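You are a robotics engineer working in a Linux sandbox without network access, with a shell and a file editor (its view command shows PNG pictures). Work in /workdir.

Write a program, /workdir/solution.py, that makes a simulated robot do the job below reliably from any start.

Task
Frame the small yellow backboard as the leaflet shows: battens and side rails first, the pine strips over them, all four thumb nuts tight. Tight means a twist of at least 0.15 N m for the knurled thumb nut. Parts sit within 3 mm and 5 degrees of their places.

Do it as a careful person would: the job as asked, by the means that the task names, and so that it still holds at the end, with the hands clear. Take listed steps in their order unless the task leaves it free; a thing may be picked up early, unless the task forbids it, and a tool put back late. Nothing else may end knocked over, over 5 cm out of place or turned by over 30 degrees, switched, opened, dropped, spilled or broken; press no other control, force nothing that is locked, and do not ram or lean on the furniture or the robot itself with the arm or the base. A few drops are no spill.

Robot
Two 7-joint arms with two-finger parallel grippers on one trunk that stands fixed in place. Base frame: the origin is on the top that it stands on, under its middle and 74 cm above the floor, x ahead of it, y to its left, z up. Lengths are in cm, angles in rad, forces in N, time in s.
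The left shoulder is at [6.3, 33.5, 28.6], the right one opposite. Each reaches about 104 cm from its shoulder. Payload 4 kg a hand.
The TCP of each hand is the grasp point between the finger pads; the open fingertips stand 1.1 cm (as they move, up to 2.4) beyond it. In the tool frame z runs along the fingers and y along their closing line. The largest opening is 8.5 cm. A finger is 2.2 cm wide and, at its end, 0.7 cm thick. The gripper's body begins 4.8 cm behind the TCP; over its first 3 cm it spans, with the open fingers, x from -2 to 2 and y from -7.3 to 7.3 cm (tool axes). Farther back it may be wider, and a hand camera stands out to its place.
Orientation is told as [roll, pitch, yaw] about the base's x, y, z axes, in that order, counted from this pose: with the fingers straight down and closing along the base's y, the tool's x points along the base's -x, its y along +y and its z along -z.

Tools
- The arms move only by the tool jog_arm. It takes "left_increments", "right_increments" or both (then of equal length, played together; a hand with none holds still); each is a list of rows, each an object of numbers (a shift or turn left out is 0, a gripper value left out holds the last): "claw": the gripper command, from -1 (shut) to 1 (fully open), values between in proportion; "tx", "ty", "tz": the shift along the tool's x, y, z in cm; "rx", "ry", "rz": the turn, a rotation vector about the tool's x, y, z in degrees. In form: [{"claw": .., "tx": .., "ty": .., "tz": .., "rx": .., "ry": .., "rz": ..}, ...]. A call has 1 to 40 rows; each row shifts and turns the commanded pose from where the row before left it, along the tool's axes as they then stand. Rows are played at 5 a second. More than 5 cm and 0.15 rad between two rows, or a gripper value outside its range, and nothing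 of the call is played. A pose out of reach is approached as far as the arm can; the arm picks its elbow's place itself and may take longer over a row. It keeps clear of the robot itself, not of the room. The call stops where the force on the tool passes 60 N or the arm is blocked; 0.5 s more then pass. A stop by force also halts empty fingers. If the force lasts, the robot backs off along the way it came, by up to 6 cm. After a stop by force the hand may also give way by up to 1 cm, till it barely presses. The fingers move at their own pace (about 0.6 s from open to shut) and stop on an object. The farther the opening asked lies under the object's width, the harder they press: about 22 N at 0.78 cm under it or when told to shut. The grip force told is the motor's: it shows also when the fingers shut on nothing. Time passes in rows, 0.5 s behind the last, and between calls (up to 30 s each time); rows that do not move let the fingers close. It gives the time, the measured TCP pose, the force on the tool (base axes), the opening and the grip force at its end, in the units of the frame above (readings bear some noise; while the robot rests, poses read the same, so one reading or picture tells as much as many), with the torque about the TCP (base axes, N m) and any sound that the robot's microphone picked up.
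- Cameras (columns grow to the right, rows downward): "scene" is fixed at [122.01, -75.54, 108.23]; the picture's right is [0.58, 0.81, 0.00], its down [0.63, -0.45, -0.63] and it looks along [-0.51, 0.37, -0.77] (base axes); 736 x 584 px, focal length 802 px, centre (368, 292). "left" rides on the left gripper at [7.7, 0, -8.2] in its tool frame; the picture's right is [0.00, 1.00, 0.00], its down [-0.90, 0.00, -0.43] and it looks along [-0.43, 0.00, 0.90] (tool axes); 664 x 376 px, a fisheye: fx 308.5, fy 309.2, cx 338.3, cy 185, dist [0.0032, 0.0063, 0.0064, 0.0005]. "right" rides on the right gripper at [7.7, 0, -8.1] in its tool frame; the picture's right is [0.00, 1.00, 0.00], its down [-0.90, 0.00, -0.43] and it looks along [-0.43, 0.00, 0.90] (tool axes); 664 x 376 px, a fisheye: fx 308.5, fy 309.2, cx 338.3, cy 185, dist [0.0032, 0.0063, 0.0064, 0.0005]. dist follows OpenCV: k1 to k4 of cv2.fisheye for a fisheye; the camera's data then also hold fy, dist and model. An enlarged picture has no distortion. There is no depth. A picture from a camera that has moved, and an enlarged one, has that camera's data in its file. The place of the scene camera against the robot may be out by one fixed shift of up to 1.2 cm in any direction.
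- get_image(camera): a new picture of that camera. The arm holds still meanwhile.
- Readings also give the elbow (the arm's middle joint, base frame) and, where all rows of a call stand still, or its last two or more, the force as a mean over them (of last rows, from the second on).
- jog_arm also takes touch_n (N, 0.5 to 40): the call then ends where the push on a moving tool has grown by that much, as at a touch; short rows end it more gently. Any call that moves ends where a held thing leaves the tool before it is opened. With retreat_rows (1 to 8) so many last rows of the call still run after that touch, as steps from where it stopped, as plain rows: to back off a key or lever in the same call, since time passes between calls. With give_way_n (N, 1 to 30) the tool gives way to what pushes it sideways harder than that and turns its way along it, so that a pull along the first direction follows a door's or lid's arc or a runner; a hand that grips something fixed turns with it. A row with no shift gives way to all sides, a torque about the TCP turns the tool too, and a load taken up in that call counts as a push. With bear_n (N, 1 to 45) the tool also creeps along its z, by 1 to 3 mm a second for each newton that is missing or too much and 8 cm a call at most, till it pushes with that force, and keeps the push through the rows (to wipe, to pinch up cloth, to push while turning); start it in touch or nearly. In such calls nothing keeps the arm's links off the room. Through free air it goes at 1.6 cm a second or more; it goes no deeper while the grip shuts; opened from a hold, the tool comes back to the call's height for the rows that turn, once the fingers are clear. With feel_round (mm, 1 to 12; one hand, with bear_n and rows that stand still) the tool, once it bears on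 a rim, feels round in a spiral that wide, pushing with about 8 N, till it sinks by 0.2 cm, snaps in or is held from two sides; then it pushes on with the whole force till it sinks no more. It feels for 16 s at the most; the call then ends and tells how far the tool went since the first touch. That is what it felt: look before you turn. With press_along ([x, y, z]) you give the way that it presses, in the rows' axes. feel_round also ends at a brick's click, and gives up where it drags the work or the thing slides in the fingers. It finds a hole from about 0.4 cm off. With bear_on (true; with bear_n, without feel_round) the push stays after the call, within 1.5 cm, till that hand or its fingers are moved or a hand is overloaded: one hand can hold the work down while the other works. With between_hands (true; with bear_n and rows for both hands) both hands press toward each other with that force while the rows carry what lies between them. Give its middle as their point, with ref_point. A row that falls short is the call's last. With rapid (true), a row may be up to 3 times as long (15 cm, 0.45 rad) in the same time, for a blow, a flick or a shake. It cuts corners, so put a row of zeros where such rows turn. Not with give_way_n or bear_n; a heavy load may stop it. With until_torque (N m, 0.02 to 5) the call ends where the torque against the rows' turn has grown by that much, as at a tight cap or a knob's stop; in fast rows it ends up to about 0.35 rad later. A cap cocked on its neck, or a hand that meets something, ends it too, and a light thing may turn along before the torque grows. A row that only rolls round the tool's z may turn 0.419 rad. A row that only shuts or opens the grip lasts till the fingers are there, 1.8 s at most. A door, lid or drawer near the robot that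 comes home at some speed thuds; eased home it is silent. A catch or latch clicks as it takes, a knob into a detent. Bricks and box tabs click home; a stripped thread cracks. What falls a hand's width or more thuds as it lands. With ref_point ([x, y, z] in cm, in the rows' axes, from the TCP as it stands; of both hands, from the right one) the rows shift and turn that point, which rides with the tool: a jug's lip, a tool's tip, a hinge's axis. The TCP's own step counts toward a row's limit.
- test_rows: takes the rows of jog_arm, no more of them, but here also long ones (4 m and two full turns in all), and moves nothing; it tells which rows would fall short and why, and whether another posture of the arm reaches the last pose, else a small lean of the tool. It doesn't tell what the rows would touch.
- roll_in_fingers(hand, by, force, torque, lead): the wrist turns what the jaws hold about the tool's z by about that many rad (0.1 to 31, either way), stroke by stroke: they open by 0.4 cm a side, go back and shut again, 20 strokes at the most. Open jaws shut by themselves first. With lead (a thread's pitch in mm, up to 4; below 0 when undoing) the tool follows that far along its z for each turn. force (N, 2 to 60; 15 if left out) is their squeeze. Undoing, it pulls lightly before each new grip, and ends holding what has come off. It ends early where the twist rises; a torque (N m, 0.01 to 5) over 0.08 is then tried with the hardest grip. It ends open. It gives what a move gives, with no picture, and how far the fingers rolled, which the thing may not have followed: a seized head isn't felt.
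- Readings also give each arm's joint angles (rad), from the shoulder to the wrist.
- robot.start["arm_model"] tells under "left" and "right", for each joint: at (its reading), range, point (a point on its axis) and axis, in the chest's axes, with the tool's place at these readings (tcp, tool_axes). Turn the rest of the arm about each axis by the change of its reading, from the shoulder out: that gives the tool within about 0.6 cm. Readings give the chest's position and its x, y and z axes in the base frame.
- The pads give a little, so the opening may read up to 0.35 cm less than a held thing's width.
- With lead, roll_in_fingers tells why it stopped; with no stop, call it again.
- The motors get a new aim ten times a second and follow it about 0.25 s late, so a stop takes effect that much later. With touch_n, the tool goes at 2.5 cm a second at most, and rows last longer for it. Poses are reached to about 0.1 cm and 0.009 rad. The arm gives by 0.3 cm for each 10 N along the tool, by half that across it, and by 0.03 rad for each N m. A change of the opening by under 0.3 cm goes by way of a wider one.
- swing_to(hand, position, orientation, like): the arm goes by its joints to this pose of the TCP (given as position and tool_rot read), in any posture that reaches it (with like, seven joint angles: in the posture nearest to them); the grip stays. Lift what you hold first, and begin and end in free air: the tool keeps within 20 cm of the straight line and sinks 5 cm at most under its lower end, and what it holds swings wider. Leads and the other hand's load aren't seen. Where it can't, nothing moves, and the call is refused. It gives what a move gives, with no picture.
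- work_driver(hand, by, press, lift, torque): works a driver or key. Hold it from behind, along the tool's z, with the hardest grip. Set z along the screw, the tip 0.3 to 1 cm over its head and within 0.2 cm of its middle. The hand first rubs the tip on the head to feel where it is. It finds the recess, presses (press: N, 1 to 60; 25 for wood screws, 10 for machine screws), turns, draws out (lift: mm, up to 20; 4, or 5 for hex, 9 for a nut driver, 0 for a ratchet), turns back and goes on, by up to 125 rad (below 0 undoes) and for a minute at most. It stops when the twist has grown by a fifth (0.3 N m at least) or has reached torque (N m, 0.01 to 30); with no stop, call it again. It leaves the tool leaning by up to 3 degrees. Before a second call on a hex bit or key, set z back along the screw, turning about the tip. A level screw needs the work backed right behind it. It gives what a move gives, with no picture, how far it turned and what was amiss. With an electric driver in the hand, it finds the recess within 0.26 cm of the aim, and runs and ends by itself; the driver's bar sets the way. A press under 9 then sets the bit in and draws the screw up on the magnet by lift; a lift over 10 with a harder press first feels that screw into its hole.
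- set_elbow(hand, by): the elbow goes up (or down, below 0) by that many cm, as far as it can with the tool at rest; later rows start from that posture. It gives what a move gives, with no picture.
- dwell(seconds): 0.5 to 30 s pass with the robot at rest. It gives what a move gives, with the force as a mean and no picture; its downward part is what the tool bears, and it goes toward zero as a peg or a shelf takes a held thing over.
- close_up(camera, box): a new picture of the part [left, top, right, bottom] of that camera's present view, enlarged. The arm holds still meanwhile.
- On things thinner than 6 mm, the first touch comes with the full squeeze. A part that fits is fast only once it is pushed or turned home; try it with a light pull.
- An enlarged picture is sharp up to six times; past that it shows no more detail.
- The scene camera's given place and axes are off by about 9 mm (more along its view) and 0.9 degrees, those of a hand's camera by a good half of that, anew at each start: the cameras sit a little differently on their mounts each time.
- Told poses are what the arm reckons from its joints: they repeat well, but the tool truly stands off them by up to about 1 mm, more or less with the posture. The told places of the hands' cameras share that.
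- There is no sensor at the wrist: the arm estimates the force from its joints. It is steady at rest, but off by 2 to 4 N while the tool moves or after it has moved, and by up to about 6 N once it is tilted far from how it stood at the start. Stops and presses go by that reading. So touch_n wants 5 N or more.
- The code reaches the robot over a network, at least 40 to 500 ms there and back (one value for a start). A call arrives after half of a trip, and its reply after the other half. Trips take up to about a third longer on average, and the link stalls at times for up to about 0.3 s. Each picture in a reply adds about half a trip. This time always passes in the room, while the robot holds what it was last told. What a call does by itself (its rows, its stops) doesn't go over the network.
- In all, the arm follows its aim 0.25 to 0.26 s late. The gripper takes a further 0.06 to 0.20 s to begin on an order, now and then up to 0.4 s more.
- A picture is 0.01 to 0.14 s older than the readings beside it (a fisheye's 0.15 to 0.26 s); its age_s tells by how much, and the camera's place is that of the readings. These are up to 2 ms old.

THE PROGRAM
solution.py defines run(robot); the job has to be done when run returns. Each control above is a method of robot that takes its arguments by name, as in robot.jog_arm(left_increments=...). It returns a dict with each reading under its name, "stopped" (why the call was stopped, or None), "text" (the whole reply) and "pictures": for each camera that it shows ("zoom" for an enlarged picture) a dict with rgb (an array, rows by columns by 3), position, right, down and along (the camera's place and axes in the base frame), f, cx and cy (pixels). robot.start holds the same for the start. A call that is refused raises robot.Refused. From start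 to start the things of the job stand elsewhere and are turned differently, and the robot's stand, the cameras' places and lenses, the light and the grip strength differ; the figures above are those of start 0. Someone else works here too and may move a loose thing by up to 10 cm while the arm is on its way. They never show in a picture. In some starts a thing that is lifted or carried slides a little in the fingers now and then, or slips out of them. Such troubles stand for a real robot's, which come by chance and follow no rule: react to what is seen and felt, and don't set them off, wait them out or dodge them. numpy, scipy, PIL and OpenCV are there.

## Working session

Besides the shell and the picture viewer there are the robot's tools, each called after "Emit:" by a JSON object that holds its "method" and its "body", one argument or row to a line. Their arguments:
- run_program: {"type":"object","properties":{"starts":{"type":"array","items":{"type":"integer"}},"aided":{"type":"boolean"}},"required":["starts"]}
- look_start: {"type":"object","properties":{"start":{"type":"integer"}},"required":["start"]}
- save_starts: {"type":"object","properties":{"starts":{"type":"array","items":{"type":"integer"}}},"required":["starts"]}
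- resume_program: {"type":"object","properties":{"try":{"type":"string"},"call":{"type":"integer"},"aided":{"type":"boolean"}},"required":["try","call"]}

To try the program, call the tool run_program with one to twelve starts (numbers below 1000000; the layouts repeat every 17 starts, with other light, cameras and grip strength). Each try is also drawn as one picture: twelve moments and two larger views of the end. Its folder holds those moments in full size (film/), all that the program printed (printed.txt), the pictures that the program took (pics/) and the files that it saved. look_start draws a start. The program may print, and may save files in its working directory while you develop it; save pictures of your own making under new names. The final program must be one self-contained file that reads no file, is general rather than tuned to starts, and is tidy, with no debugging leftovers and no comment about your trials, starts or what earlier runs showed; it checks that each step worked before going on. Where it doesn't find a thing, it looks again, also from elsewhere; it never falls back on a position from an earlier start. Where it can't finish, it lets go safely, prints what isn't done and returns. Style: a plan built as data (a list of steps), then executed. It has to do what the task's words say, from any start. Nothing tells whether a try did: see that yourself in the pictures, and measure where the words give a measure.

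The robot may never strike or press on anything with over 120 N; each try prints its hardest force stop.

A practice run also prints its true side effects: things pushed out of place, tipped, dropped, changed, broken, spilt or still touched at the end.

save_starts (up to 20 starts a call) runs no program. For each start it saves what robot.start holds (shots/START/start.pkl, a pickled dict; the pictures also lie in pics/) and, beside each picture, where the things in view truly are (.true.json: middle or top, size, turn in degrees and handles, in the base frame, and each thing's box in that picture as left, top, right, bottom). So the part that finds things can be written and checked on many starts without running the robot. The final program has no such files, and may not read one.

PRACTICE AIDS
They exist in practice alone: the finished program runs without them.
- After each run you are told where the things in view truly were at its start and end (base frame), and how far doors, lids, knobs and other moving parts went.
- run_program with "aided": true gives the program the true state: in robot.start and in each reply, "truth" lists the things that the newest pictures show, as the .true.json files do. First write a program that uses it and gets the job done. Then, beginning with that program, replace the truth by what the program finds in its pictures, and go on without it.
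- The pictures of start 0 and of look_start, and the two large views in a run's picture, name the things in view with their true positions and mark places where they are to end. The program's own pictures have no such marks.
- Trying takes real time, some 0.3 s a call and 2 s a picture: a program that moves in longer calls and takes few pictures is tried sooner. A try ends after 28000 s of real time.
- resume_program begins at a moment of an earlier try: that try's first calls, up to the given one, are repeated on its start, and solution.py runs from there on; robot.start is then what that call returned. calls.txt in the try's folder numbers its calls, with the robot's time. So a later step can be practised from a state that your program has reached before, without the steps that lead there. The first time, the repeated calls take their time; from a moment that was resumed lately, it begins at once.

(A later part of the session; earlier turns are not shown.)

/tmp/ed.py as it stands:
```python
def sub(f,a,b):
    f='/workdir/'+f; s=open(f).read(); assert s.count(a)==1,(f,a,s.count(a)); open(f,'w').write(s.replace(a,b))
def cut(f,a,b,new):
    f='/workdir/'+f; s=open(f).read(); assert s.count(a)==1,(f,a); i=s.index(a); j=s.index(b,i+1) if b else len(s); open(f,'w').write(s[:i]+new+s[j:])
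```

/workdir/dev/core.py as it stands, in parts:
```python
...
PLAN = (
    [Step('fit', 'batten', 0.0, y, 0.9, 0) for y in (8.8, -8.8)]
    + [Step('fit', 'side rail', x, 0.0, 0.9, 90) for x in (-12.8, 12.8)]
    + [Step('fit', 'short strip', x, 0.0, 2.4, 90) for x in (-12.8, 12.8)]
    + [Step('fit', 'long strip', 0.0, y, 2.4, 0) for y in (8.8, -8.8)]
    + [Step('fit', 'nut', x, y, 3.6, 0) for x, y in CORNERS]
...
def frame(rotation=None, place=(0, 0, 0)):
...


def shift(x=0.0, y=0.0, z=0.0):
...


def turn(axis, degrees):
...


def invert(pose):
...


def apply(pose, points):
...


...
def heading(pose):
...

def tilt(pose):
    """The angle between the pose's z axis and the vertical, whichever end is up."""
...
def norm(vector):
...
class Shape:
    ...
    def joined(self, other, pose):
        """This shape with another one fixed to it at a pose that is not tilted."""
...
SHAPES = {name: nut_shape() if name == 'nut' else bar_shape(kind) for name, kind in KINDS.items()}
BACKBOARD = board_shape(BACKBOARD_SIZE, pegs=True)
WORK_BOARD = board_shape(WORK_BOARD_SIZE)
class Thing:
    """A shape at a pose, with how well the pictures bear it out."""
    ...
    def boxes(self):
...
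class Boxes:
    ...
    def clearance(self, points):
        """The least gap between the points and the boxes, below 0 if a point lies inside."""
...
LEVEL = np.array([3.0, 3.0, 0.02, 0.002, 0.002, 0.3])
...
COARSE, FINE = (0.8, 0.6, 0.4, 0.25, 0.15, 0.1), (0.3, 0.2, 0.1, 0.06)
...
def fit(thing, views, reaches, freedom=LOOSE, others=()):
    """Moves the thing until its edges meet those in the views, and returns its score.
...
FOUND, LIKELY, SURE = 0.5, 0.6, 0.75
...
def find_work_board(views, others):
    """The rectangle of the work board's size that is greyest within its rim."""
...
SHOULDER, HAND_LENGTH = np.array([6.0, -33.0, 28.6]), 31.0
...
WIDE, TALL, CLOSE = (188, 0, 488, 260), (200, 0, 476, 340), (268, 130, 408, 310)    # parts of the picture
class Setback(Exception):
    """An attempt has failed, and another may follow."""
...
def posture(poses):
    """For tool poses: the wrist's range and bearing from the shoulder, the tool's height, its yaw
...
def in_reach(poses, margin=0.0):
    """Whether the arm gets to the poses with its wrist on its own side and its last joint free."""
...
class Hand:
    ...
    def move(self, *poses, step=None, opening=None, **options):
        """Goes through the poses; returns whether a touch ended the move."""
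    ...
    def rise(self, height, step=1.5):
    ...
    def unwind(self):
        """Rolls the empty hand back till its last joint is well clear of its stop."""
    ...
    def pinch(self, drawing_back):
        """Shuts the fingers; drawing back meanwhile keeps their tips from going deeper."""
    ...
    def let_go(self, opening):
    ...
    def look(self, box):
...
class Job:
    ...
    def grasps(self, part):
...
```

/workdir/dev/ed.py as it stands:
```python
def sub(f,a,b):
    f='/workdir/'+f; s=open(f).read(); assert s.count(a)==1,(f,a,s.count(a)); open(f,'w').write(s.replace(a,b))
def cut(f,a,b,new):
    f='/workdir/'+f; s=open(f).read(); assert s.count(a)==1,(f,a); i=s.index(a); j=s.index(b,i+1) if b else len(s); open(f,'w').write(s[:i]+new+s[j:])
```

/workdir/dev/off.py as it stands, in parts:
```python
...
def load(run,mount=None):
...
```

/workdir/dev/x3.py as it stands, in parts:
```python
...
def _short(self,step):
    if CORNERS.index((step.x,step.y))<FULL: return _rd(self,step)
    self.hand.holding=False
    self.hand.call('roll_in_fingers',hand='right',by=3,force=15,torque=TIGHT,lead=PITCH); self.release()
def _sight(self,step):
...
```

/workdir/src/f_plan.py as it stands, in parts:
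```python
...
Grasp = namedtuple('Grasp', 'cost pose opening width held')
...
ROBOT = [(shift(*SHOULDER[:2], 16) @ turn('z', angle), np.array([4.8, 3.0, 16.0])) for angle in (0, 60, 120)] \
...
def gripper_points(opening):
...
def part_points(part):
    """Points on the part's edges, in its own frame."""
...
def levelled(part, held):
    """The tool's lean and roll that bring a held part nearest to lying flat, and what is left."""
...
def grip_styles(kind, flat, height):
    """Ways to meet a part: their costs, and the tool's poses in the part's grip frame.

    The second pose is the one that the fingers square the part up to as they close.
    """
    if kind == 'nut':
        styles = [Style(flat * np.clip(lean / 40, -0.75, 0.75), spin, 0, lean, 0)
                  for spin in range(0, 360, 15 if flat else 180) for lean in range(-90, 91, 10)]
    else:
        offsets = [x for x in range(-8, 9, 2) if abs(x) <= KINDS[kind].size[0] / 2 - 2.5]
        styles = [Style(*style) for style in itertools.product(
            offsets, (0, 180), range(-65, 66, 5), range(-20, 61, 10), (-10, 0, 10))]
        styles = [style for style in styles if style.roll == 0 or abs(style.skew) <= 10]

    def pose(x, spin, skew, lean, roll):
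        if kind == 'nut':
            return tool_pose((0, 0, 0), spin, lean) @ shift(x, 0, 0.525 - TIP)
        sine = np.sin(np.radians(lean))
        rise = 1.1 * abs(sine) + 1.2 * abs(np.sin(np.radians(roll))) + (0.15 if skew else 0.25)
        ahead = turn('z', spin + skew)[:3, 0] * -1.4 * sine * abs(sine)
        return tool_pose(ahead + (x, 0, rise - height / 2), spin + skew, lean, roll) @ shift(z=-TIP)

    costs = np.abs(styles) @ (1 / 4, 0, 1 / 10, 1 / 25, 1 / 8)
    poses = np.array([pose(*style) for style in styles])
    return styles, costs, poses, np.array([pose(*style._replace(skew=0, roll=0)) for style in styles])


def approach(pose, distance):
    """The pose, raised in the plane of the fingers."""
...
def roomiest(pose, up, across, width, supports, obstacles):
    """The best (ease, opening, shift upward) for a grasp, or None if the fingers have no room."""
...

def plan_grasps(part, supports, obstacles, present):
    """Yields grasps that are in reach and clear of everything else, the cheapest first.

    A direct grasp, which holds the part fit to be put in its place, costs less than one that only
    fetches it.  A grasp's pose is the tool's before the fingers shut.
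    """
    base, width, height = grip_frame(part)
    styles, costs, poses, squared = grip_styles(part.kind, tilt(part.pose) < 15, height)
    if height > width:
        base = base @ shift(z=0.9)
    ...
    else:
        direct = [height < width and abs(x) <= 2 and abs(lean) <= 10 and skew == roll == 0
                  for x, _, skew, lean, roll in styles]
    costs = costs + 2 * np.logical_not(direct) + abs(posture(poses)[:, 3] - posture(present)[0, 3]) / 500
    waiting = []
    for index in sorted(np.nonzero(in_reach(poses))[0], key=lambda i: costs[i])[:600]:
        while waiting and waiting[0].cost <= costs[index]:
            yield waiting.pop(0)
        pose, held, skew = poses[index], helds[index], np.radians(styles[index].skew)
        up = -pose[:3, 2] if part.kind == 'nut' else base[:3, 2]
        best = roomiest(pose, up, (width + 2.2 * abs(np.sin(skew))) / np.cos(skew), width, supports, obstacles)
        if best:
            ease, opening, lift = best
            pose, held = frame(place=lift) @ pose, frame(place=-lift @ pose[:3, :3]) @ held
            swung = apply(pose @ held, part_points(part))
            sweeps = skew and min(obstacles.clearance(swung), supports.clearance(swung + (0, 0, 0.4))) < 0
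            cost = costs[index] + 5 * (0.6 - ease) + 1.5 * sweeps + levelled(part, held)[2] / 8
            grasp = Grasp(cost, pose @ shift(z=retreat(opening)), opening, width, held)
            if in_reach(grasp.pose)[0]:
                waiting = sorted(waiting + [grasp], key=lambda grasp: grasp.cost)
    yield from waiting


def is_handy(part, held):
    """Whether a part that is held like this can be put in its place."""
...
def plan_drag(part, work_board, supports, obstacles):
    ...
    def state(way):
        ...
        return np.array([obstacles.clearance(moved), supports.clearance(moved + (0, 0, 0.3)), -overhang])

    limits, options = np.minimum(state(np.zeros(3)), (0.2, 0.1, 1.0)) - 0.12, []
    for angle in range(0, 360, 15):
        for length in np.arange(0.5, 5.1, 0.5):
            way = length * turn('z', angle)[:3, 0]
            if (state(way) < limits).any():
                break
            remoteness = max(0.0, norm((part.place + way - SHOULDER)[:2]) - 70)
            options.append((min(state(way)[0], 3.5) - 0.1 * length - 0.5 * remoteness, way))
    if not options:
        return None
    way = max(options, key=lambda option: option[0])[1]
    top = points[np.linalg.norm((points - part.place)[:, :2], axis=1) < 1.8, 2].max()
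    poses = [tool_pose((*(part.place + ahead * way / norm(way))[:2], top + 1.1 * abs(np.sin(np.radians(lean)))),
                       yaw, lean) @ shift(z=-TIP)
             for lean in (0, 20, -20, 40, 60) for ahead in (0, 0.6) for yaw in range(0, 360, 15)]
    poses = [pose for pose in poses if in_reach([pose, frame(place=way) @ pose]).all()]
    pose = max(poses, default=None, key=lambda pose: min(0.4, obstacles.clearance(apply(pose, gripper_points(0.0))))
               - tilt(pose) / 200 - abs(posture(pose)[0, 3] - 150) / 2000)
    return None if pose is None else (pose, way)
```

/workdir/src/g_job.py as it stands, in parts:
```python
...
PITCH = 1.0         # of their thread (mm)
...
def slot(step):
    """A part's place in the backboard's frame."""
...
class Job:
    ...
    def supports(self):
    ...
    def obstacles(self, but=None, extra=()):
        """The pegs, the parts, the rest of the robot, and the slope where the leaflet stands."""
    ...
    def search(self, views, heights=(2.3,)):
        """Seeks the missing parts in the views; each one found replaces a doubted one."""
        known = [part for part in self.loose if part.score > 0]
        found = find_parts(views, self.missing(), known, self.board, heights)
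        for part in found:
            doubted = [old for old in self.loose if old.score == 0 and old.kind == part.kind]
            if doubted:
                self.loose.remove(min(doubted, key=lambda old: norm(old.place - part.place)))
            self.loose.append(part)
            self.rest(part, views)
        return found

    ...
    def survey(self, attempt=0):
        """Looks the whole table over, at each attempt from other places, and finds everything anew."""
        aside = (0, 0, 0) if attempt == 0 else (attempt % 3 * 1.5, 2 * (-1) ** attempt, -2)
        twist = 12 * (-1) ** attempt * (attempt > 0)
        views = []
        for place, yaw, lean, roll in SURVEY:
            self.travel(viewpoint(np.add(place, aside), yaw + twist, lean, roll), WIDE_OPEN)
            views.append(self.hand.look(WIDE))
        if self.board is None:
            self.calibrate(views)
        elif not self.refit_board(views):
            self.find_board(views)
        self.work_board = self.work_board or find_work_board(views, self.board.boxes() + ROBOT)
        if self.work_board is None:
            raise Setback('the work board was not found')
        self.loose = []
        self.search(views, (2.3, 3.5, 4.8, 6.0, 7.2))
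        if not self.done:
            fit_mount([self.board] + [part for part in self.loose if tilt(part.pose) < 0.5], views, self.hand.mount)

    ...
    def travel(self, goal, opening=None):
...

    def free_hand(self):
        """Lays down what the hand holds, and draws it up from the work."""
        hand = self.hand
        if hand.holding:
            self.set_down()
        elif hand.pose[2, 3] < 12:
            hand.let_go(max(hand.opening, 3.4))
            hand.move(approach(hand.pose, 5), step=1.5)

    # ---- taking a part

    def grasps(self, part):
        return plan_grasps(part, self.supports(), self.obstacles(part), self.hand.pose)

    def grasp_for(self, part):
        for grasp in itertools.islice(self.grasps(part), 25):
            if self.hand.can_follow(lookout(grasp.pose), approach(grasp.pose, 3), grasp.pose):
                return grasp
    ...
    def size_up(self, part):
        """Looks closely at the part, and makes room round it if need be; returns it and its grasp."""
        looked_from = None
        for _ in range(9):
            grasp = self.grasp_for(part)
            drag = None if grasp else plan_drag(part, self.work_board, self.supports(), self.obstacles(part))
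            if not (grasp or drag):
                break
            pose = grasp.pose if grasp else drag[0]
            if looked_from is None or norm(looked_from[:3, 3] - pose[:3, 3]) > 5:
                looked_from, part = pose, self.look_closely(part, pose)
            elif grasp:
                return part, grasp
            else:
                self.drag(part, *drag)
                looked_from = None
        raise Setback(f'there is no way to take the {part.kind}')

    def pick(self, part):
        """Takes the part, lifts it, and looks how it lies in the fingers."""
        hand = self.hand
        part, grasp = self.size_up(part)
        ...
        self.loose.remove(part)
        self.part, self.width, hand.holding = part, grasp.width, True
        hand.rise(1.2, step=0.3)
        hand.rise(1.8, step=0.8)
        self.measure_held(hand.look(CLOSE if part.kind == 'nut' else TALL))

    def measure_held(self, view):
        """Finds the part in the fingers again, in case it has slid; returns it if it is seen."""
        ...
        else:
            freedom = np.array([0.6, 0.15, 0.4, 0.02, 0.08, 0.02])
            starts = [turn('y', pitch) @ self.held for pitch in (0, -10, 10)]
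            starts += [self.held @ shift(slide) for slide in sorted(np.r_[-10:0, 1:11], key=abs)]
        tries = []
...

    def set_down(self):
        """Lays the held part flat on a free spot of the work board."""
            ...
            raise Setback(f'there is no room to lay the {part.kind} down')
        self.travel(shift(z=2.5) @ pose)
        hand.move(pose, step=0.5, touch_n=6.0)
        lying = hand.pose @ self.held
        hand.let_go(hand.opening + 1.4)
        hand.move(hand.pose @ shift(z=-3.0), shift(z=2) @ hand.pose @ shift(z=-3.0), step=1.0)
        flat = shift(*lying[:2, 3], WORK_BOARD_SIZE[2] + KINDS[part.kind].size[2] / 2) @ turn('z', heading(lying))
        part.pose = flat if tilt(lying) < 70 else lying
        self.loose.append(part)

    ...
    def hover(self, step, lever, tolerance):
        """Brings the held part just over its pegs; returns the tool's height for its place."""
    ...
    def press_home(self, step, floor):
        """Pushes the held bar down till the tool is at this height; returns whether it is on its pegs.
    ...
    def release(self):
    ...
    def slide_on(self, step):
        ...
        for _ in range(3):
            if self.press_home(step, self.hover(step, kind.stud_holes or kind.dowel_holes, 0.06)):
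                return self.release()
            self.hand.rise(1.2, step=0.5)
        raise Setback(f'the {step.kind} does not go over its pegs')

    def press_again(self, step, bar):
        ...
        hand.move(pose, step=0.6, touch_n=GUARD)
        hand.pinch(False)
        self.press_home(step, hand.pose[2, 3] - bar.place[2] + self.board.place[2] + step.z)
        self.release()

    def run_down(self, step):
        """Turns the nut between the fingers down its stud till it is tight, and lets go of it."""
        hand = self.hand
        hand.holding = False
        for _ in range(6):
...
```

View /workdir/dev/m0.png

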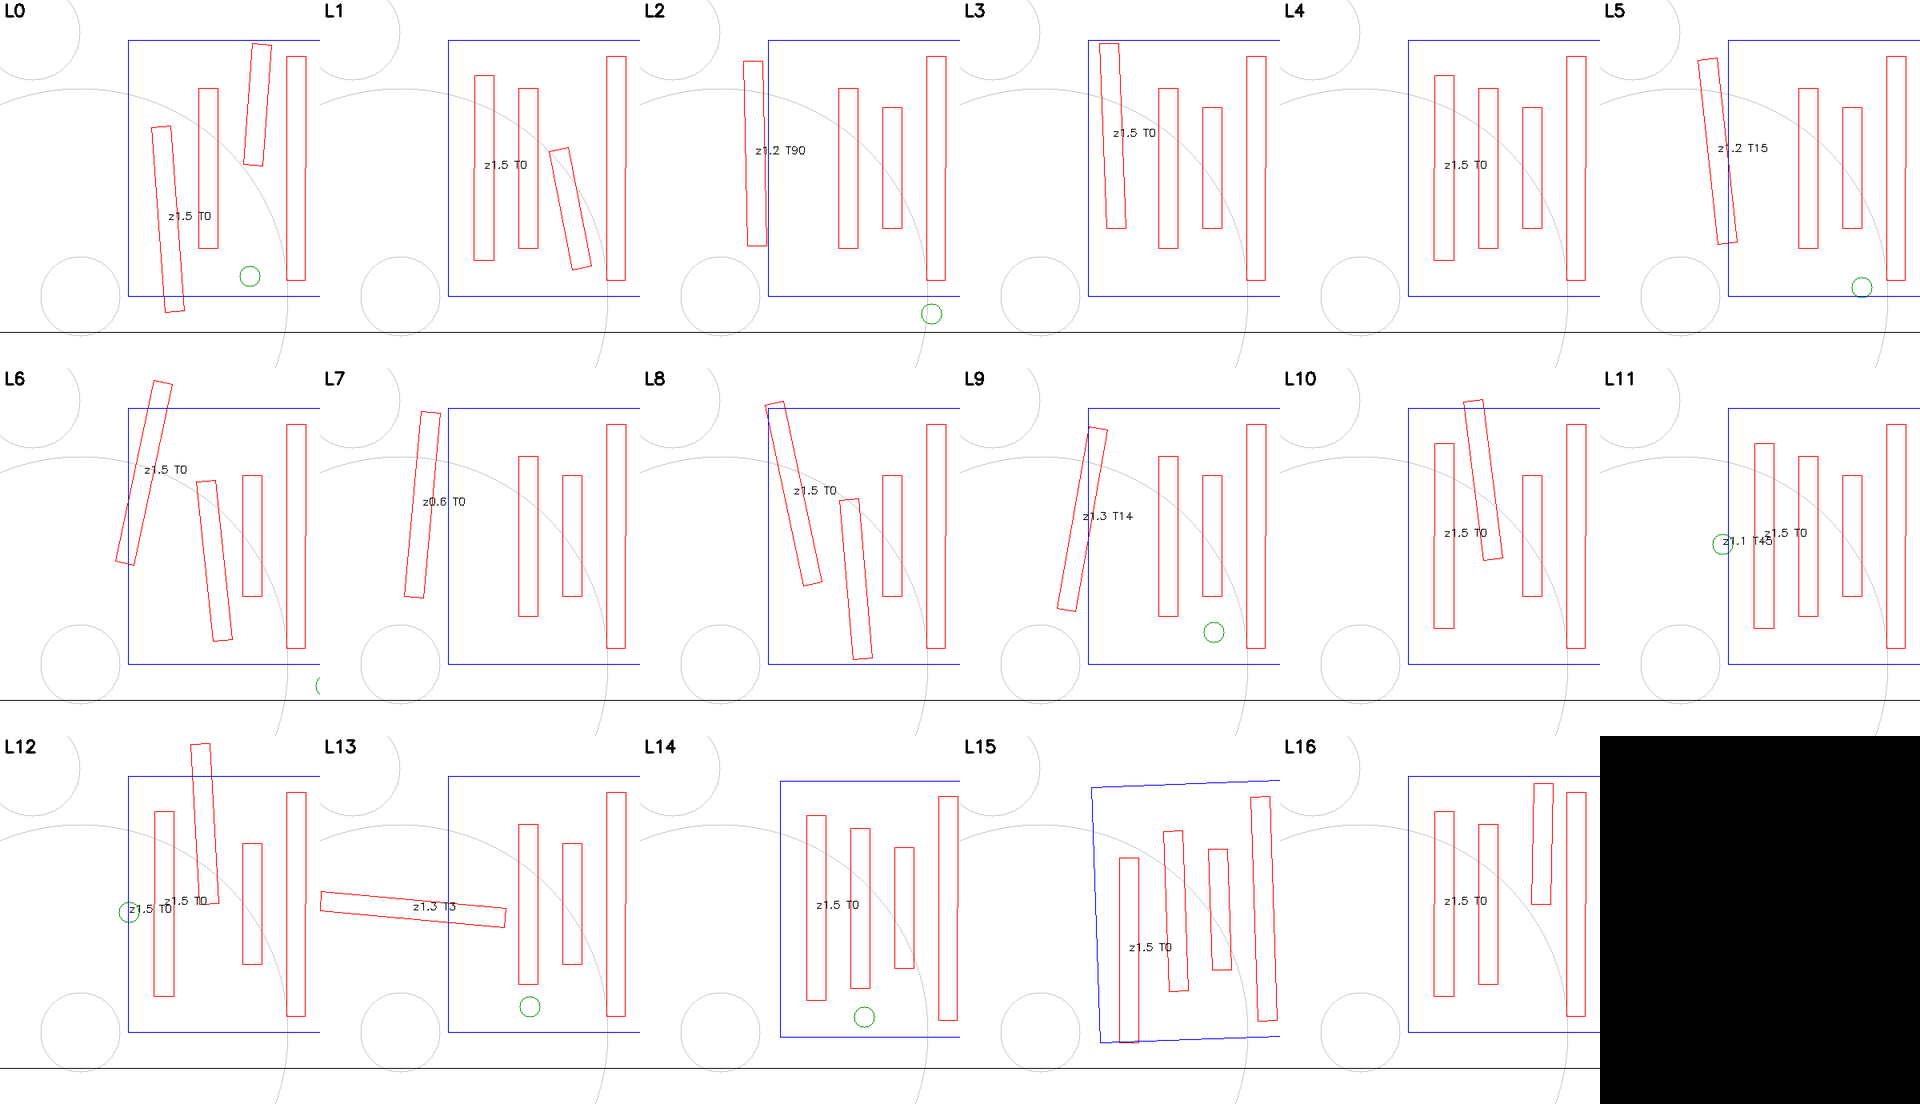

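```bash
cd /workdir; grep -n -E "STEP|!! carry|SURVEY|overlook|NO GRASP|DRAG|grasp nut|GHOST|MISSED nut|SIGHT" runs/016_start70/out.txt | sed -n '/STEP 8/,$p' | cut -c1-230 | head -70
```

```text
648:=== STEP 8 fit nut attempt 0 after call 455
649: grasp nut[32.31,-35.22,0.58] h-0.4 T0 s0.93 -> c0.1 [32.31,-35.22,2.63] yaw105.0 l0.0 r0.0 d27 o4.3 skew0 x0.0
655: grasp nut[32.32,-35.16,0.6] h-0.4 T0 s0.97 -> c0.0 [32.32,-35.16,2.65] yaw105.0 l-0.0 r-0.0 d27 o4.3 skew0 x0.0
683: !! overlook the arm fell short
685: !! carry_out the arm fell short
686:=== STEP 8 fit nut attempt 1 after call 482
696: overlook backboard[35.25,-12.84,1.79] h-6.8 T0 s0.73
700: SIGHT nut[23.57,-2.52,5.91] h-6.8 T0 s0.87 gap0.54 err[-0.02,0.06,0.54,0.,0.,0.]
705: overlook backboard[35.28,-12.79,1.79] h-6.8 T0 s0.74
709: SIGHT nut[23.59,-2.51,5.92] h-6.7 T1 s0.88 gap0.49 err[-0.04,0.04,0.48,0.,0.01,0.]
710:=== STEP 9 fit nut attempt 0 after call 501
711: grasp nut[45.2,-31.34,1.47] h0.1 T0 s0.93 -> c0.0 [45.2,-31.34,3.52] yaw165.0 l0.0 r0.0 d40 o4.3 skew0 x-0.0
717: grasp nut[42.57,-31.66,1.49] h0.9 T0 s0.94 -> c0.0 [42.57,-31.66,3.54] yaw165.0 l0.0 r-0.0 d37 o4.3 skew0 x0.0
744: !! overlook the arm fell short
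746: !! carry_out the arm fell short
747:=== STEP 9 fit nut attempt 1 after call 527
755: overlook backboard[35.27,-12.86,1.78] h-6.8 T0 s0.70
759: SIGHT nut[49.02,-5.57,5.91] h-6.8 T1 s0.87 gap0.62 err[-0.02,0.05,0.6,0.,-0.01,0.]
763: overlook backboard[35.29,-12.81,1.75] h-6.8 T0 s0.69
767: SIGHT nut[49.04,-5.55,5.95] h-6.8 T0 s0.86 gap0.72 err[-0.04,0.03,0.71,0.,-0.01,0.]
768:=== STEP 10 fit nut attempt 0 after call 543
769: grasp nut[39.05,-35.7,0.59] h-0.3 T0 s0.92 -> c0.1 [39.05,-35.7,2.64] yaw120.0 l0.0 r-0.0 d34 o4.3 skew0 x0.0
775: grasp nut[39.07,-35.7,0.6] h-0.3 T0 s0.97 -> c0.0 [39.07,-35.7,2.65] yaw120.0 l0.0 r-0.0 d34 o4.3 skew0 x0.0
789: !! carry_out the arm fell short
790:=== STEP 10 fit nut attempt 1 after call 558
803: overlook backboard[35.28,-12.86,1.78] h-6.8 T1 s0.71
807: SIGHT none
834:SURVEY mount[0.489,-0.234,0.213,0.012,0.,0.009] backboard[35.24,-12.8,1.67] h-6.8 T0 s0.73 work board[52.04,-17.04,0.9] h-0.1 T0 s0.53
837: MISSED nut[23.7,-2.5,5.9] yaw-180.0 T0
838: MISSED nut[112.2,-46.1,-73.4] yaw62.0 T0
839: MISSED nut[49.1,-5.6,5.9] yaw-67.0 T0
840: GHOST nut[34.71,-5.6,3.85] h-5.9 T69 s0.51
841: grasp nut[34.52,-27.36,1.49] h-133.6 T0 s0.93 -> c0.0 [34.52,-27.36,3.54] yaw120.0 l0.0 r-0.0 d30 o4.3 skew0 x0.0
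847: grasp nut[34.53,-27.36,1.5] h-133.5 T0 s0.98 -> c0.0 [34.53,-27.36,3.55] yaw120.0 l-0.0 r0.0 d30 o4.3 skew-0 x0.0
869: !! carry_out the arm has no room for the strokes
870:=== STEP 10 fit nut attempt 2 after call 619
879: overlook backboard[35.34,-12.83,1.78] h-6.4 T1 s0.68
883: SIGHT nut[21.61,-20.08,5.95] h-6.4 T1 s0.87 gap0.44 err[-0.06,0.03,0.44,0.,0.,0.]
887: overlook backboard[35.4,-12.76,1.74] h-6.3 T1 s0.66
891: SIGHT nut[21.63,-20.1,5.94] h-6.3 T0 s0.87 gap0.48 err[-0.1,-0.04,0.47,0.,-0.01,0.]
892:=== STEP 11 fit nut attempt 0 after call 636
893: NO GRASP nut[34.71,-5.6,3.85] h-5.9 T69 s0.51
904: NO GRASP nut[45.98,5.93,1.27] h-1.3 T89 s0.52
911: NO GRASP nut[45.25,7.04,1.15] h135.0 T51 s0.51
912: DRAG nut[45.25,7.04,1.15] h135.0 T51 s0.51 by [0.,-5.,0.] at [45.25,4.36,4.66] yaw270.0 l60.0 r0.0 d41
917: NO GRASP nut[45.25,2.04,1.15] h135.0 T51 s0.51
927: !! carry_out the nut is no longer where it was
928:=== STEP 11 fit nut attempt 1 after call 658
935: overlook backboard[34.74,-14.48,1.79] h-11.9 T0 s0.68
939: SIGHT none
962:SURVEY mount[0.489,-0.234,0.213,0.012,0.,0.009] backboard[34.7,-14.49,1.69] h-12.0 T0 s0.73 work board[52.04,-17.04,0.9] h-0.1 T0 s0.53
964: MISSED nut[20.4,-20.5,6.] yaw-179.0 T0
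965: MISSED nut[24.1,-3.2,5.9] yaw175.0 T0
966: MISSED nut[112.2,-46.1,-73.4] yaw62.0 T0
967: MISSED nut[49.1,-8.5,5.9] yaw-65.0 T0
968: !! carry_out no nut is in sight
969:=== STEP 11 fit nut attempt 2 after call 688
975: overlook backboard[34.75,-14.53,1.78] h-11.9 T0 s0.69
979: SIGHT none
1003:SURVEY mount[0.489,-0.234,0.213,0.012,0.,0.009] backboard[34.73,-14.48,1.74] h-11.9 T0 s0.73 work board[52.04,-17.04,0.9] h-0.1 T0 s0.53
1005: MISSED nut[20.4,-20.5,6.] yaw-179.0 T0
1006: MISSED nut[112.2,-46.1,-73.4] yaw62.0 T0
1007: MISSED nut[49.1,-8.5,5.9] yaw-65.0 T0
1008: grasp nut[24.23,-3.34,6.19] h-90.9 T7 s0.79 -> c5.3 [24.05,-3.36,8.25] yaw142.4 l-4.2 r-3.4 d34 o4.3 skew0 x0.3
1014: grasp nut[23.98,-3.21,5.78] h-91.1 T2 s0.88 -> c2.6 [23.91,-3.17,7.82] yaw137.8 l2.1 r-0.6 d36 o4.3 skew0 x0.0
1028: !! carry_out stopped in row 1 (right hand): the force on the tool passed its limit at 62 N (the readings are from after the stop); the commanded pose is now the measured one
1029:=== STEP 11 fit nut attempt 3 after call 734
1034: !! carry_out stopped in row 2 (right hand): the force on the tool passed its limit at 68 N (the readings are from after the stop); the commanded pose is now the measured one
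1035:=== STEP 11 fit nut attempt 4 after call 738
1039: !! carry_out stopped in row 1 (right hand): the force on the tool passed its limit at 62 N (the readings are from after the stop); the commanded pose is now the measured one
```

```bash
cd /workdir; grep -c "PRESS AGAIN" runs/01[3-6]*/out.txt | tr '\n' ' '; cd dev; cat > e.py <<'E'
from ed import *
f='src/f_plan.py'
sub(f,"""                  for spin in range(0, 360, 15 if flat else 180) for lean in range(-90, 91, 10)]
""","""                  for spin in range(0, 360, 15) for lean in range(-90, 91, 10)]
""")
sub(f,"""    costs = np.abs(styles) @ (1 / 4, 0, 1 / 10, 1 / 25, 1 / 8)
""","""    costs = np.abs(styles) @ (1 / 4, 0, 1 / 10, 1 / 25, 1 / 8)
    if kind == 'nut' and not flat:
        costs += 5 * abs(np.sin(np.radians([style.spin for style in styles])))
""")
sub(f,"""def plan_grasps(part, supports, obstacles, present):
""",'''def swing_cost(part, pivot, degrees, supports, obstacles):
    """What it costs if the part, turned about a point by the closing fingers, meets something."""
    points = apply(part.pose, part_points(part)) - pivot
    swung = np.vstack([apply(frame(place=pivot) @ turn('z', share * degrees), points) for share in (0.3, 0.6, 1.0)])
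    return 1.5 * (obstacles.clearance(swung) < 0) + 6 * (supports.clearance(swung + (0, 0, 0.5)) < -0.02)


def plan_grasps(part, supports, obstacles, present):
''')
cut(f,"        pose, held, skew = poses[index]","            grasp = Grasp(","""        pose, held, style = poses[index], helds[index], styles[index]
        up, skew = -pose[:3, 2] if part.kind == 'nut' else base[:3, 2], np.radians(style.skew)
        best = roomiest(pose, up, (width + 2.2 * abs(np.sin(skew))) / np.cos(skew), width, supports, obstacles)
        if best:
            ease, opening, lift = best
            pose, held = frame(place=lift) @ pose, frame(place=-lift @ pose[:3, :3]) @ held
            cost = costs[index] + 5 * (0.6 - ease) + levelled(part, held)[2] / 8
            if skew:
                cost += swing_cost(part, apply(base, (style.offset, 0, 0)), style.skew, supports, obstacles)
""")
sub(f,"""            remoteness = max(0.0, norm((part.place + way - SHOULDER)[:2]) - 70)
            options.append((min(state(way)[0], 3.5) - 0.1 * length - 0.5 * remoteness, way))
""","""            remoteness = max(0.0, abs(norm((part.place + way - SHOULDER)[:2]) - 48) - 22)
            options.append((min(state(way)[0], 3.5) - 0.1 * abs(length - 2) - 0.5 * remoteness, way))
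""")
cut(f,"    poses = [pose for pose in poses if in_reach([pose, frame(place=way) @ pose]).all()]",None,"""    options = [(min(0.4, obstacles.clearance(apply(pose, gripper_points(0.0)))), pose)
               for pose in poses if in_reach([pose, frame(place=way) @ pose]).all()]
    room, pose = max(options, default=(-1, None), key=lambda option: option[0] - tilt(option[1]) / 200
                     - abs(posture(option[1])[0, 3] - 150) / 2000)
    return (pose, way) if room > -0.1 else None
""")
g='src/g_job.py'
sub(g,"""        known = [part for part in self.loose if part.score > 0]
""","""        known = [part for part in self.loose if part.score > 0]
        known += [Thing('nut', SHAPES['nut'], self.board.pose @ slot(step) @ shift(z=0.9))
                  for step in self.done if step.kind == 'nut']
""")
sub(g,"""        self.work_board = self.work_board or find_work_board(views, self.board.boxes() + ROBOT)
""","""        others = self.board.boxes() + ROBOT
        if self.work_board is None or fit(self.work_board, views, COARSE, LEVEL, others) < FOUND:
            self.work_board = find_work_board(views, others) or self.work_board
""")
cut(g,"    def free_hand(self):","    # ---- taking a part",'''    def free_hand(self):
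        """Lays down what the hand holds, where it is if no better place is to be had, and draws the hand up."""
        hand = self.hand
        if hand.holding:
            with contextlib.suppress(Setback):
                return self.set_down()
        if hand.holding:
            self.let_down(shift(z=-apply(hand.pose @ self.held, part_points(self.part))[:, 2].min()) @ hand.pose)
        elif hand.pose[2, 3] < 12:
            hand.let_go(max(hand.opening, 3.4))
            hand.move(approach(hand.pose, 5), step=1.5)

''')
sub(g,"""            elif grasp:
                return part, grasp
            else:
""","""            elif grasp:
                return part, grasp
            elif part.score < LIKELY:
                break
            else:
""")
sub(g,"""        hand.rise(1.2, step=0.3)
        hand.rise(1.8, step=0.8)
        self.measure_held(hand.look(CLOSE if part.kind == 'nut' else TALL))
""","""        gripped_at, nut = hand.pose, part.kind == 'nut'
        hand.rise(1.2, step=0.3)
        hand.rise(1.8 if nut or is_handy(part, self.held) else 3.2, step=0.8)
        if self.measure_held(hand.look(CLOSE if nut else TALL)):
            askew = not nut and abs(self.held[1, 0]) > 0.11
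        else:
            askew = hand.opening > grasp.width + 0.13
        if askew:
            self.let_down(gripped_at)
            raise Setback(f'the {part.kind} sits askew in the fingers')
""")
sub(g,"""            freedom = np.array([0.6, 0.15, 0.4, 0.02, 0.08, 0.02])
            starts = [turn('y', pitch) @ self.held for pitch in (0, -10, 10)]
""","""            freedom = np.array([0.6, 0.15, 0.4, 0.02, 0.08, 0.03])
            starts = [turn('y', pitch) @ self.held @ turn('z', yaw)
                      for yaw in (0, -3.5, 3.5, -7, 7) for pitch in (0, -10, 10)]
""")
sub(g,"""        self.travel(shift(z=2.5) @ pose)
        hand.move(pose, step=0.5, touch_n=6.0)
        lying""",'''        self.travel(shift(z=2.5) @ pose)
        self.let_down(pose)

    def let_down(self, pose):
        """Lowers the held part to a pose of the tool, or till it touches, and lets go of it."""
        hand, part = self.hand, self.part
        hand.move(pose, step=0.5, touch_n=6.0)
        lying''')
sub(g,"""            if self.press_home(step, self.hover(step, kind.stud_holes or kind.dowel_holes, 0.06)):
                return self.release()
            self.hand.rise(1.2, step=0.5)
""","""            floor = self.hover(step, kind.stud_holes or kind.dowel_holes, 0.06)
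            with contextlib.suppress(Setback):
                if not self.press_home(step, floor):
                    self.hand.rise(1.2, step=0.5)
                    continue
            return self.release()
""")
sub(g,"""        hand.pinch(False)
        self.press_home(step, hand.pose[2, 3] - bar.place[2] + self.board.place[2] + step.z)
""","""        hand.pinch(False)
        place = self.board.pose @ slot(step)
        amends = place @ invert(shift(*bar.place[:2], place[2, 3]) @ turn('z', heading(bar.pose)))
        ends = apply(bar.pose, bar.shape.core[[0, -1]])
        if abs(apply(amends, ends) - ends).max() > 0.25:
            hand.move(amends @ hand.pose, step=0.2)
        self.press_home(step, hand.pose[2, 3] - bar.place[2] + place[2, 3])
""")
sub('dev/x3.py',"lead=PITCH); self.release()","lead=PITCH); self.hand.unwind(); self.release()")
E
python e.py && ./build.sh -n && timeout 550 python t4.py
```

```text
runs/013_start53/out.txt:0 runs/013_start57/out.txt:0 runs/013_start58/out.txt:0 runs/013_start60/out.txt:0 runs/014_start51/out.txt:0 runs/014_start52/out.txt:0 runs/015_start1/out.txt:0 runs/015_start17/out.txt:0 runs/015_start6/out.txt:0 runs/016_start70/out.txt:0 runs/016_start77/out.txt:0 runs/016_start79/out.txt:0 runs/016_start80/out.txt:0 L0 sh(82 c4.1 x0 y90 l-0 r-10 sk0 o4.2>74,-18,1.6 T0) lo(17 c3.9 x4 y274 l-20 r0 sk0 o4.2>30,-14,1.6 T0) lo(90 c6.3 x1 y119 l50 r-10 sk18 o4.0>74,-20,1.6 T0) nu(27 c3.2 x0 y150 l-10 r0 sk0 o4.3>36,-30,1.6 T0) 2s
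L1 sh(82 c4.1 x0 y90 l-0 r-10 sk0 o4.2>74,-18,1.6 T0) lo(D c1.0 o4.2) lo(88 c6.5 x1 y260 l50 r10 sk-18 o4.0>74,-20,1.6 T0) 0s
L2 sh(82 c4.1 x0 y90 l-0 r-10 sk0 o4.2>74,-18,1.6 T0) lo(10 c9.0 x0 y266 l-20 r-0 sk-5 o3.2>24,-10,2.5 T47) lo(92 c10.6 x7 y149 l48 r-11 sk49 o7.6>74,-20,1.6 T0) 2s
L3 sh(82 c4.1 x0 y90 l-0 r-10 sk0 o4.2>74,-18,1.6 T0) lo(88 c7.8 x1 y241 l40 r0 sk-40 o6.8>74,-18,1.6 T0) nu(42 c2.8 x0 y90 l-31 r0 sk0 o4.3>42,-30,1.6 T0) nu(62 c4.5 x0 y90 l-30 r0 sk0 o4.3>62,-30,2.0 T0) 0s
L4 sh(82 c4.1 x0 y96 l-0 r-10 sk0 o4.2>74,-22,1.6 T0) lo(D c1.0 o4.2) lo(97 c5.7 x1 y147 l57 r-10 sk9 o4.2>74,-18,1.6 T0) 0s
L5 si(D c1.6 o3.1) sh(84 c3.4 x0 y251 l30 r0 sk0 o4.2>74,-20,1.6 T0) lo(91 c7.2 x1 y239 l50 r0 sk-30 o5.8>74,-20,1.6 T0) lo(11 c13.3 x0 y228 l-9 r11 sk-44 o6.8>24,-10,1.6 T0) nu(29 c3.2 x0 y120 l-10 r0 sk0 o4.3>34,-28,1.6 T0) 1s
L6 sh(D c1.1 o4.2) sh(82 c4.1 x0 y90 l-0 r-10 sk0 o4.2>74,-18,1.6 T0) lo(98 c12.1 x1 y215 l60 r0 sk-65 o8.5>74,-28,1.6 T0) 0s
L7 sh(83 c4.1 x0 y89 l-0 r-10 sk0 o4.2>74,-22,1.6 T0) lo(9 c4.2 x0 y265 l-20 r-10 sk-3 o4.2>28,-14,1.6 T0) lo(92 c7.6 x1 y212 l53 r-17 sk-29 o5.8>74,-20,1.6 T0) nu(47 c4.1 x0 y90 l-33 r0 sk0 o3.2>48,-30,1.6 T0) nu(42 c4.4 x0 y90 l-30 r0 sk0 o4.3>34,-28,2.0 T0) 0s
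L8 sh(23 c3.0 x0 y275 l-20 r0 sk0 o4.2>32,-18,1.6 T0) sh(82 c4.1 x0 y90 l-0 r-10 sk0 o4.2>72,-17,1.6 T0) lo(98 c7.4 x1 y158 l56 r4 sk30 o5.8>74,-20,1.6 T0) 0s
L9 sh(82 c4.1 x0 y90 l-0 r-10 sk0 o4.2>74,-18,1.6 T0) lo(11 c4.2 x2 y258 l-10 r4 sk-2 o4.2>24,-10,1.6 T0) lo(93 c5.0 x1 y227 l36 r4 sk-6 o4.2>74,-18,1.6 T0) nu(63 c2.7 x0 y270 l37 r0 sk0 o4.3>63,-30,1.6 T0) nu(28 c3.2 x0 y135 l-10 r0 sk0 o4.3>34,-28,1.6 T0) nu(47 c4.4 x0 y90 l-30 r0 sk0 o4.3>34,-28,2.0 T0) 1s
L10 sh(82 c4.1 x0 y90 l-0 r-10 sk0 o4.2>74,-18,1.6 T0) lo(D c1.0 o4.2) lo(92 c5.1 x1 y248 l40 r10 sk-6 o4.2>74,-18,1.6 T0) 0s
L11 sh(86 c5.9 x0 y83 l-20 r-10 sk-13 o4.0>74,-20,1.6 T0) lo(D c1.0 o4.2) lo(90 c7.6 x1 y241 l60 r0 sk-30 o5.8>74,-20,1.6 T0) nu(11 c10.0 x0 y379 l9 r-21 sk0 o4.3>18,-6,1.6 T0) 0s
L12 sh(82 c4.1 x0 y90 l-0 r-10 sk0 o4.2>74,-18,1.6 T0) lo(D c1.0 o4.2) lo(90 c6.0 x1 y251 l50 r10 sk-13 o4.4>74,-18,1.6 T0) nu(12 c3.4 x1 y180 l-30 r0 sk0 o4.3>18,-6,1.6 T0) 0s
L13 ba(70 c4.1 x0 y178 l-0 r-10 sk0 o4.2>33,-17,1.9 T0) sh(D c1.1 o4.2) sh(81 c3.4 x0 y258 l30 r0 sk0 o4.2>33,-22,1.6 T0) lo(8 c4.4 x1 y355 l47 r0 sk0 o4.2>24,-10,1.6 T0) lo(88 c6.5 x1 y260 l50 r10 sk-18 o4.0>32,-18,1.6 T0) nu(22 c3.4 x1 y120 l-30 r0 sk0 o4.3>34,-28,1.6 T0) 1s
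L14 si(D c1.0 o3.6) sh(83 c4.1 x0 y92 l-0 r-10 sk0 o4.2>74,-22,1.6 T0) lo(D c1.0 o4.2) lo(89 c6.8 x1 y240 l40 r0 sk-30 o5.8>33,-15,1.6 T0) nu(64 c2.8 x0 y90 l-26 r0 sk0 o4.3>63,-31,1.6 T0) nu(24 c3.4 x1 y120 l-30 r0 sk0 o4.3>34,-28,1.6 T0) 0s
L15 sh(96 c11.4 x1 y168 l53 r4 sk55 o8.5>73,-21,1.6 T0) lo(17 c3.4 x2 y270 l-20 r0 sk0 o4.2>29,-15,1.6 T0) lo(88 c7.2 x1 y247 l50 r0 sk-30 o5.8>34,-21,1.6 T0) nu(40 c2.8 x0 y90 l-24 r0 sk0 o4.3>39,-31,1.6 T0) 0s
L16 sh(82 c4.1 x0 y90 l-0 r-10 sk0 o4.2>74,-18,1.6 T0) lo(D c1.0 o4.2) lo(94 c7.9 x1 y151 l54 r7 sk35 o6.3>74,-20,1.6 T0) 0s
```

```bash
cd /workdir/dev; cat t1.py; ls ../runs | tr '\n' ' '; cat > t7.py <<'E'
from off import *
import glob
class R: start={}
def job_of(run,k=0):
    f=sorted(glob.glob(f'/workdir/runs/{run}/state*.pkl'),key=lambda f:int(f.split('state')[-1][:-4]))[k]
    d=pickle.load(open(f,'rb')); j=Job(R()); sh=BACKBOARD; j.done=[PLAN[i] for i in d['done']]
    for st in j.done[:12]: sh=sh.joined(SHAPES[st.kind],slot(st))
    j.board=Thing('backboard',sh,d['board'],1); j.work_board=Thing('work board',WORK_BOARD,d['wb'],1)
    j.loose=[Thing(k,SHAPES[k],p,s) for k,p,s in d['loose']]; j.hand.readings={'right_position':[52,-20,25],'right_tool_rot':[0,0,2.6]}; return j
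def show(j,p,n=6):
    print(p.kind,p.place.round(1),'h%.0f T%.0f'%(heading(p.pose),tilt(p.pose)))
    for g in itertools.islice(j.grasps(p),n):
        q=posture(g.pose)[0]; sk=(heading(g.pose@g.held)-heading(p.pose)+90)%180-90
        print(f'   c{g.cost:.1f} x{g.held[0,3]:.1f},{g.held[2,3]:.1f} y{(q[3]+q[1])%360:.0f} l{q[4]:.0f} r{q[5]:.0f} d{q[6]:.0f} sk{sk:.0f} o{g.opening} left{levelled(p,g.held)[2]:.0f}')
if __name__=='__main__':
    j=job_of('016_start79',-6); show(j,j.loose[0])
    j=job_of('016_start79',-5); show(j,j.loose[0])
    j=job_of('016_start70',5)
    for p in j.loose:
        if p.kind=='long strip': show(j,p,8)
    j=job_of('013_start57',5)
    for p in j.loose:
        if p.kind=='long strip': show(j,p,8)
E
python t7.py
```

```text
# offline surveys: t1.py run[:first pic] ...   (first survey calibrates; later ones use saved state)
from off import *
import glob,os,re
class FH:
    holding=False
    def __init__(s): s.mount=np.eye(4); s.q=[]
    def look(s,box): v=s.q.pop(0); v.mount=s.mount; return v
def mk():
    j=Job.__new__(Job); j.hand=FH(); j.board=j.work_board=None; j.loose=[]; j.done=[]; j.travel=lambda *a:None; return j
def D(p): return f'{p.kind}{np.round(p.place,2)} h{heading(p.pose):.0f} T{tilt(p.pose):.0f}{"U" if p.kind=="nut" and p.pose[2,2]<-.3 else ""} s{p.score:.2f}'
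def cmp(j,T):
    known=j.loose+[Thing(st.kind,None,j.board.pose@slot(st)) for st in j.done]; out=[]
    for k,c,y,t in T:
        if k in KINDS and not any(p.kind==k and norm(p.place-c)<.45 and (k!='nut' or abs(np.degrees(np.arccos(np.clip(p.pose[2,2],-1,1)))-t)<15) for p in known): out.append(f' MISSED {k}{c} yaw{y} T{t}')
    for p in j.loose:
        if not any(p.kind==k and norm(p.place-c)<.45 for k,c,_,_ in T): out.append(' GHOST '+D(p))
    return out
def tru(L):
    T=[]
    for l in L:
        t=l.get('truth') or []
        for x in (t['things'] if isinstance(t,dict) else t):
            if not any(k==NM[x['name']] and norm(c-x['centre'])<.3 for k,c,_,_ in T): T.append((NM[x['name']],np.array(x['centre']),x['yaw'],x['tilt']))
    return T
def surveys(run):
    pics=[];out=[];done=0
    for l in open(f'/workdir/runs/{run}/out.txt'):
        m=re.search(r'PIC (\d+)',l)
        if m: pics.append(int(m[1]))
        m=re.search(r'=== STEP (\d+)',l)
        if m: done=int(m[1])
        if l.startswith('SURVEY'): out.append((pics[-7],done))
    return out
def go(run,only=None):
    j=mk(); start=int(run.split('start')[1])
    if os.path.exists(f'/workdir/runs/{run}/views.pkl'): V=loadv(run); S=surveys(run)
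    else:
        V=load('/workdir/runs/'+run)[0]; S=[(0,0)]
    for n,(i,done) in enumerate(S):
        if only is not None and n and i not in only: continue
        j.hand.q=[V[k] for k in range(i,min(len(V),i+7))]; core.SURVEY=SURVEY[:len(j.hand.q)]; t=time.time()
        if n:
            for st in PLAN[len(j.done):min(done,12)]: j.board.shape=j.board.shape.joined(SHAPES[st.kind],slot(st))
            j.done=PLAN[:done]
        try: j.survey(n)
        except Setback as e: print(run,i,e); continue
        T=tru([list.__getitem__(V,k) for k in range(i,i+7)]) if type(V) is not list else []
        if not T and n==0: T=truth(start)
        print(run,i,f'done{done} {time.time()-t:.0f}s missing',j.missing(),'weak',[D(p) for p in j.loose if p.score<.72],*(cmp(j,T) if T else ['(no truth)']),flush=True)
    return j
if __name__=='__main__':
    for r in sys.argv[1:]: go(r)
002_start6 003_start1 004_start1 005_start1 006_start1 007_start1 008_start1 009_start11 009_start15 009_start2 010_start17 010_start19 010_start20 010_start21 010_start22 010_start24 010_start26 010_start28 010_start29 010_start30 010_start31 010_start32 011_start35 011_start36 011_start40 011_start47 012_start53 012_start57 012_start58 012_start66 013_start53 013_start57 013_start58 013_start60 014_start51 014_start52 015_start1 015_start17 015_start6 016_start70 016_start77 016_start79 016_start80 tmp nut [ 11.3 -18.    1.1] h-115 T44
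   c10.3 x-0.1,2.4 y17 l9 r-21 d29 sk0 o3.2 left0
   c12.5 x0.1,2.4 y197 l-9 r21 d29 sk0 o3.2 left20
nut [ 11.  -18.1   0.8] h-124 T24
long strip [ 92.1 -14.5   2.1] h105 T11
   c9.4 x-1.0,1.8 y162 l50 r9 d72 sk50 o8.2 left0
   c9.9 x-0.0,3.5 y162 l50 r9 d73 sk50 o8.2 left0
   c9.9 x-2.0,0.1 y162 l50 r9 d72 sk50 o8.2 left0
   c9.9 x-1.0,1.8 y166 l49 r7 d71 sk55 o8.5 left0
   c10.0 x-0.9,2.1 y169 l39 r5 d72 sk60 o8.5 left0
   c10.4 x-3.0,-1.7 y162 l50 r9 d72 sk50 o8.2 left0
   c10.4 x-0.0,3.5 y166 l49 r7 d71 sk55 o8.5 left0
   c10.4 x-2.0,0.1 y166 l49 r7 d70 sk55 o8.5 left0
long strip [ 10.4 -15.1   1.2] h90 T90
   c9.0 x0.3,2.7 y265 l-20 r-0 d30 sk-5 o3.2 left45
   c9.1 x-1.9,2.9 y265 l-10 r-0 d27 sk-5 o3.2 left45
   c9.4 x0.1,2.5 y270 l-10 r-10 d26 sk-2 o3.0 left45
   c9.5 x-1.6,3.3 y265 l-20 r-0 d32 sk-5 o3.2 left45
   c9.6 x-3.9,3.2 y265 l-10 r-0 d29 sk-5 o3.2 left45
   c9.8 x0.3,2.7 y270 l-20 r-10 d31 sk-3 o3.0 left45
   c9.9 x-1.9,2.9 y270 l-10 r-10 d28 sk-2 o3.0 left45
   c10.0 x-3.5,4.0 y265 l-20 r-0 d34 sk-5 o3.2 left45
long strip [ 98.5 -14.4   0.6] h100 T0
   c12.1 x1.0,5.3 y215 l60 r0 d72 sk-65 o8.5 left0
   c12.6 x2.0,7.0 y215 l60 r0 d72 sk-65 o8.5 left0
   c16.9 x-1.0,1.8 y165 l60 r0 d72 sk65 o8.5 left0
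   c17.1 x-1.0,1.8 y215 l60 r0 d72 sk-65 o8.5 left0
   c17.1 x-2.0,0.1 y220 l60 r0 d73 sk-60 o8.5 left0
   c17.4 x-0.0,3.5 y165 l60 r0 d73 sk65 o8.5 left0
   c17.4 x-2.0,0.1 y165 l60 r0 d72 sk65 o8.5 left0
   c17.6 x-2.0,0.1 y215 l60 r0 d71 sk-65 o8.5 left0
long strip [14.  -9.1  1.5] h78 T0
   c0.5 x0.0,2.2 y258 l-10 r-0 d31 sk0 o4.2 left0
   c0.6 x-2.0,2.1 y258 l0 r-0 d28 sk0 o4.2 left0
   c1.0 x-2.0,2.6 y258 l-10 r-0 d33 sk0 o4.2 left0
   c1.0 x2.0,1.9 y258 l-10 r-0 d29 sk0 o4.2 left0
   c2.9 x0.2,2.4 y258 l-20 r-0 d37 sk0 o4.2 left0
   c3.0 x0.0,2.2 y253 l-10 r-0 d31 sk-5 o4.4 left0
   c3.0 x0.0,2.2 y263 l-10 r-0 d31 sk5 o4.4 left0
   c3.1 x-2.0,2.1 y253 l0 r-0 d28 sk-5 o4.4 left0
```

```bash
cd /workdir; grep -h -E " d2[0-7] " runs/01[2-6]*/out.txt | grep -o -E "yaw[0-9.]+ l[-0-9.]+ r[-0-9.]+ d2[0-7] |q\[[^]]*\]" | paste - - | grep "q\[" | sort -t d -k2 | awk 'NR%12==1' | head -20; python - <<'E'
import pickle
s=pickle.load(open('/workdir/shots/0/start.pkl','rb'))
for j in s['arm_model']['right']['joints'] if 'joints' in s['arm_model']['right'] else s['arm_model']['right']: print(j)
E
```

```text
q[0.9,0.4,-0.3,2.4,0.4,0.5,0.]	
yaw200.2 l-0.0 r-0.1 d24 	q[-0.1,0.2,-0.9,2.5,0.3,0.5,-0.7]
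yaw165.5 l59.9 r-1.4 d25 	q[0.9,1.1,0.6,2.5,-0.4,-1.1,-0.7]
q[0.8,0.5,-0.2,2.5,-0.1,0.5,-0.3]	yaw210.0 l-20.0 r-0.1 d26 
yaw204.9 l-0.0 r0.4 d26 	q[0.2,0.7,-0.9,2.5,1.2,0.6,-1.7]
q[0.7,0.6,-0.1,2.4,-0.3,0.6,-0.2]	yaw195.1 l-29.9 r-0.2 d27 
q[0.8,0.6,-0.2,2.5,-0.2,0.4,-0.3]	yaw209.8 l-19.8 r-0.0 d27 
q[0.9,0.6,-0.1,2.5,-0.2,0.5,-0.2]	yaw210.1 l-19.9 r0.2 d27 
q[1.3,0.6,0.6,2.5,-0.5,0.3,-1.8]	yaw95.9 l9.9 r0.2 d27 
yaw195.1 l-29.8 r-0.3 d27 	q[0.5,0.6,-0.3,2.4,-0.1,0.6,-0.4]
yaw209.8 l-20.1 r0.4 d27 	q[0.8,0.5,-0.1,2.5,-0.2,0.5,-0.3]
at
range
point
axis
slides
tcp
tool_axes
```

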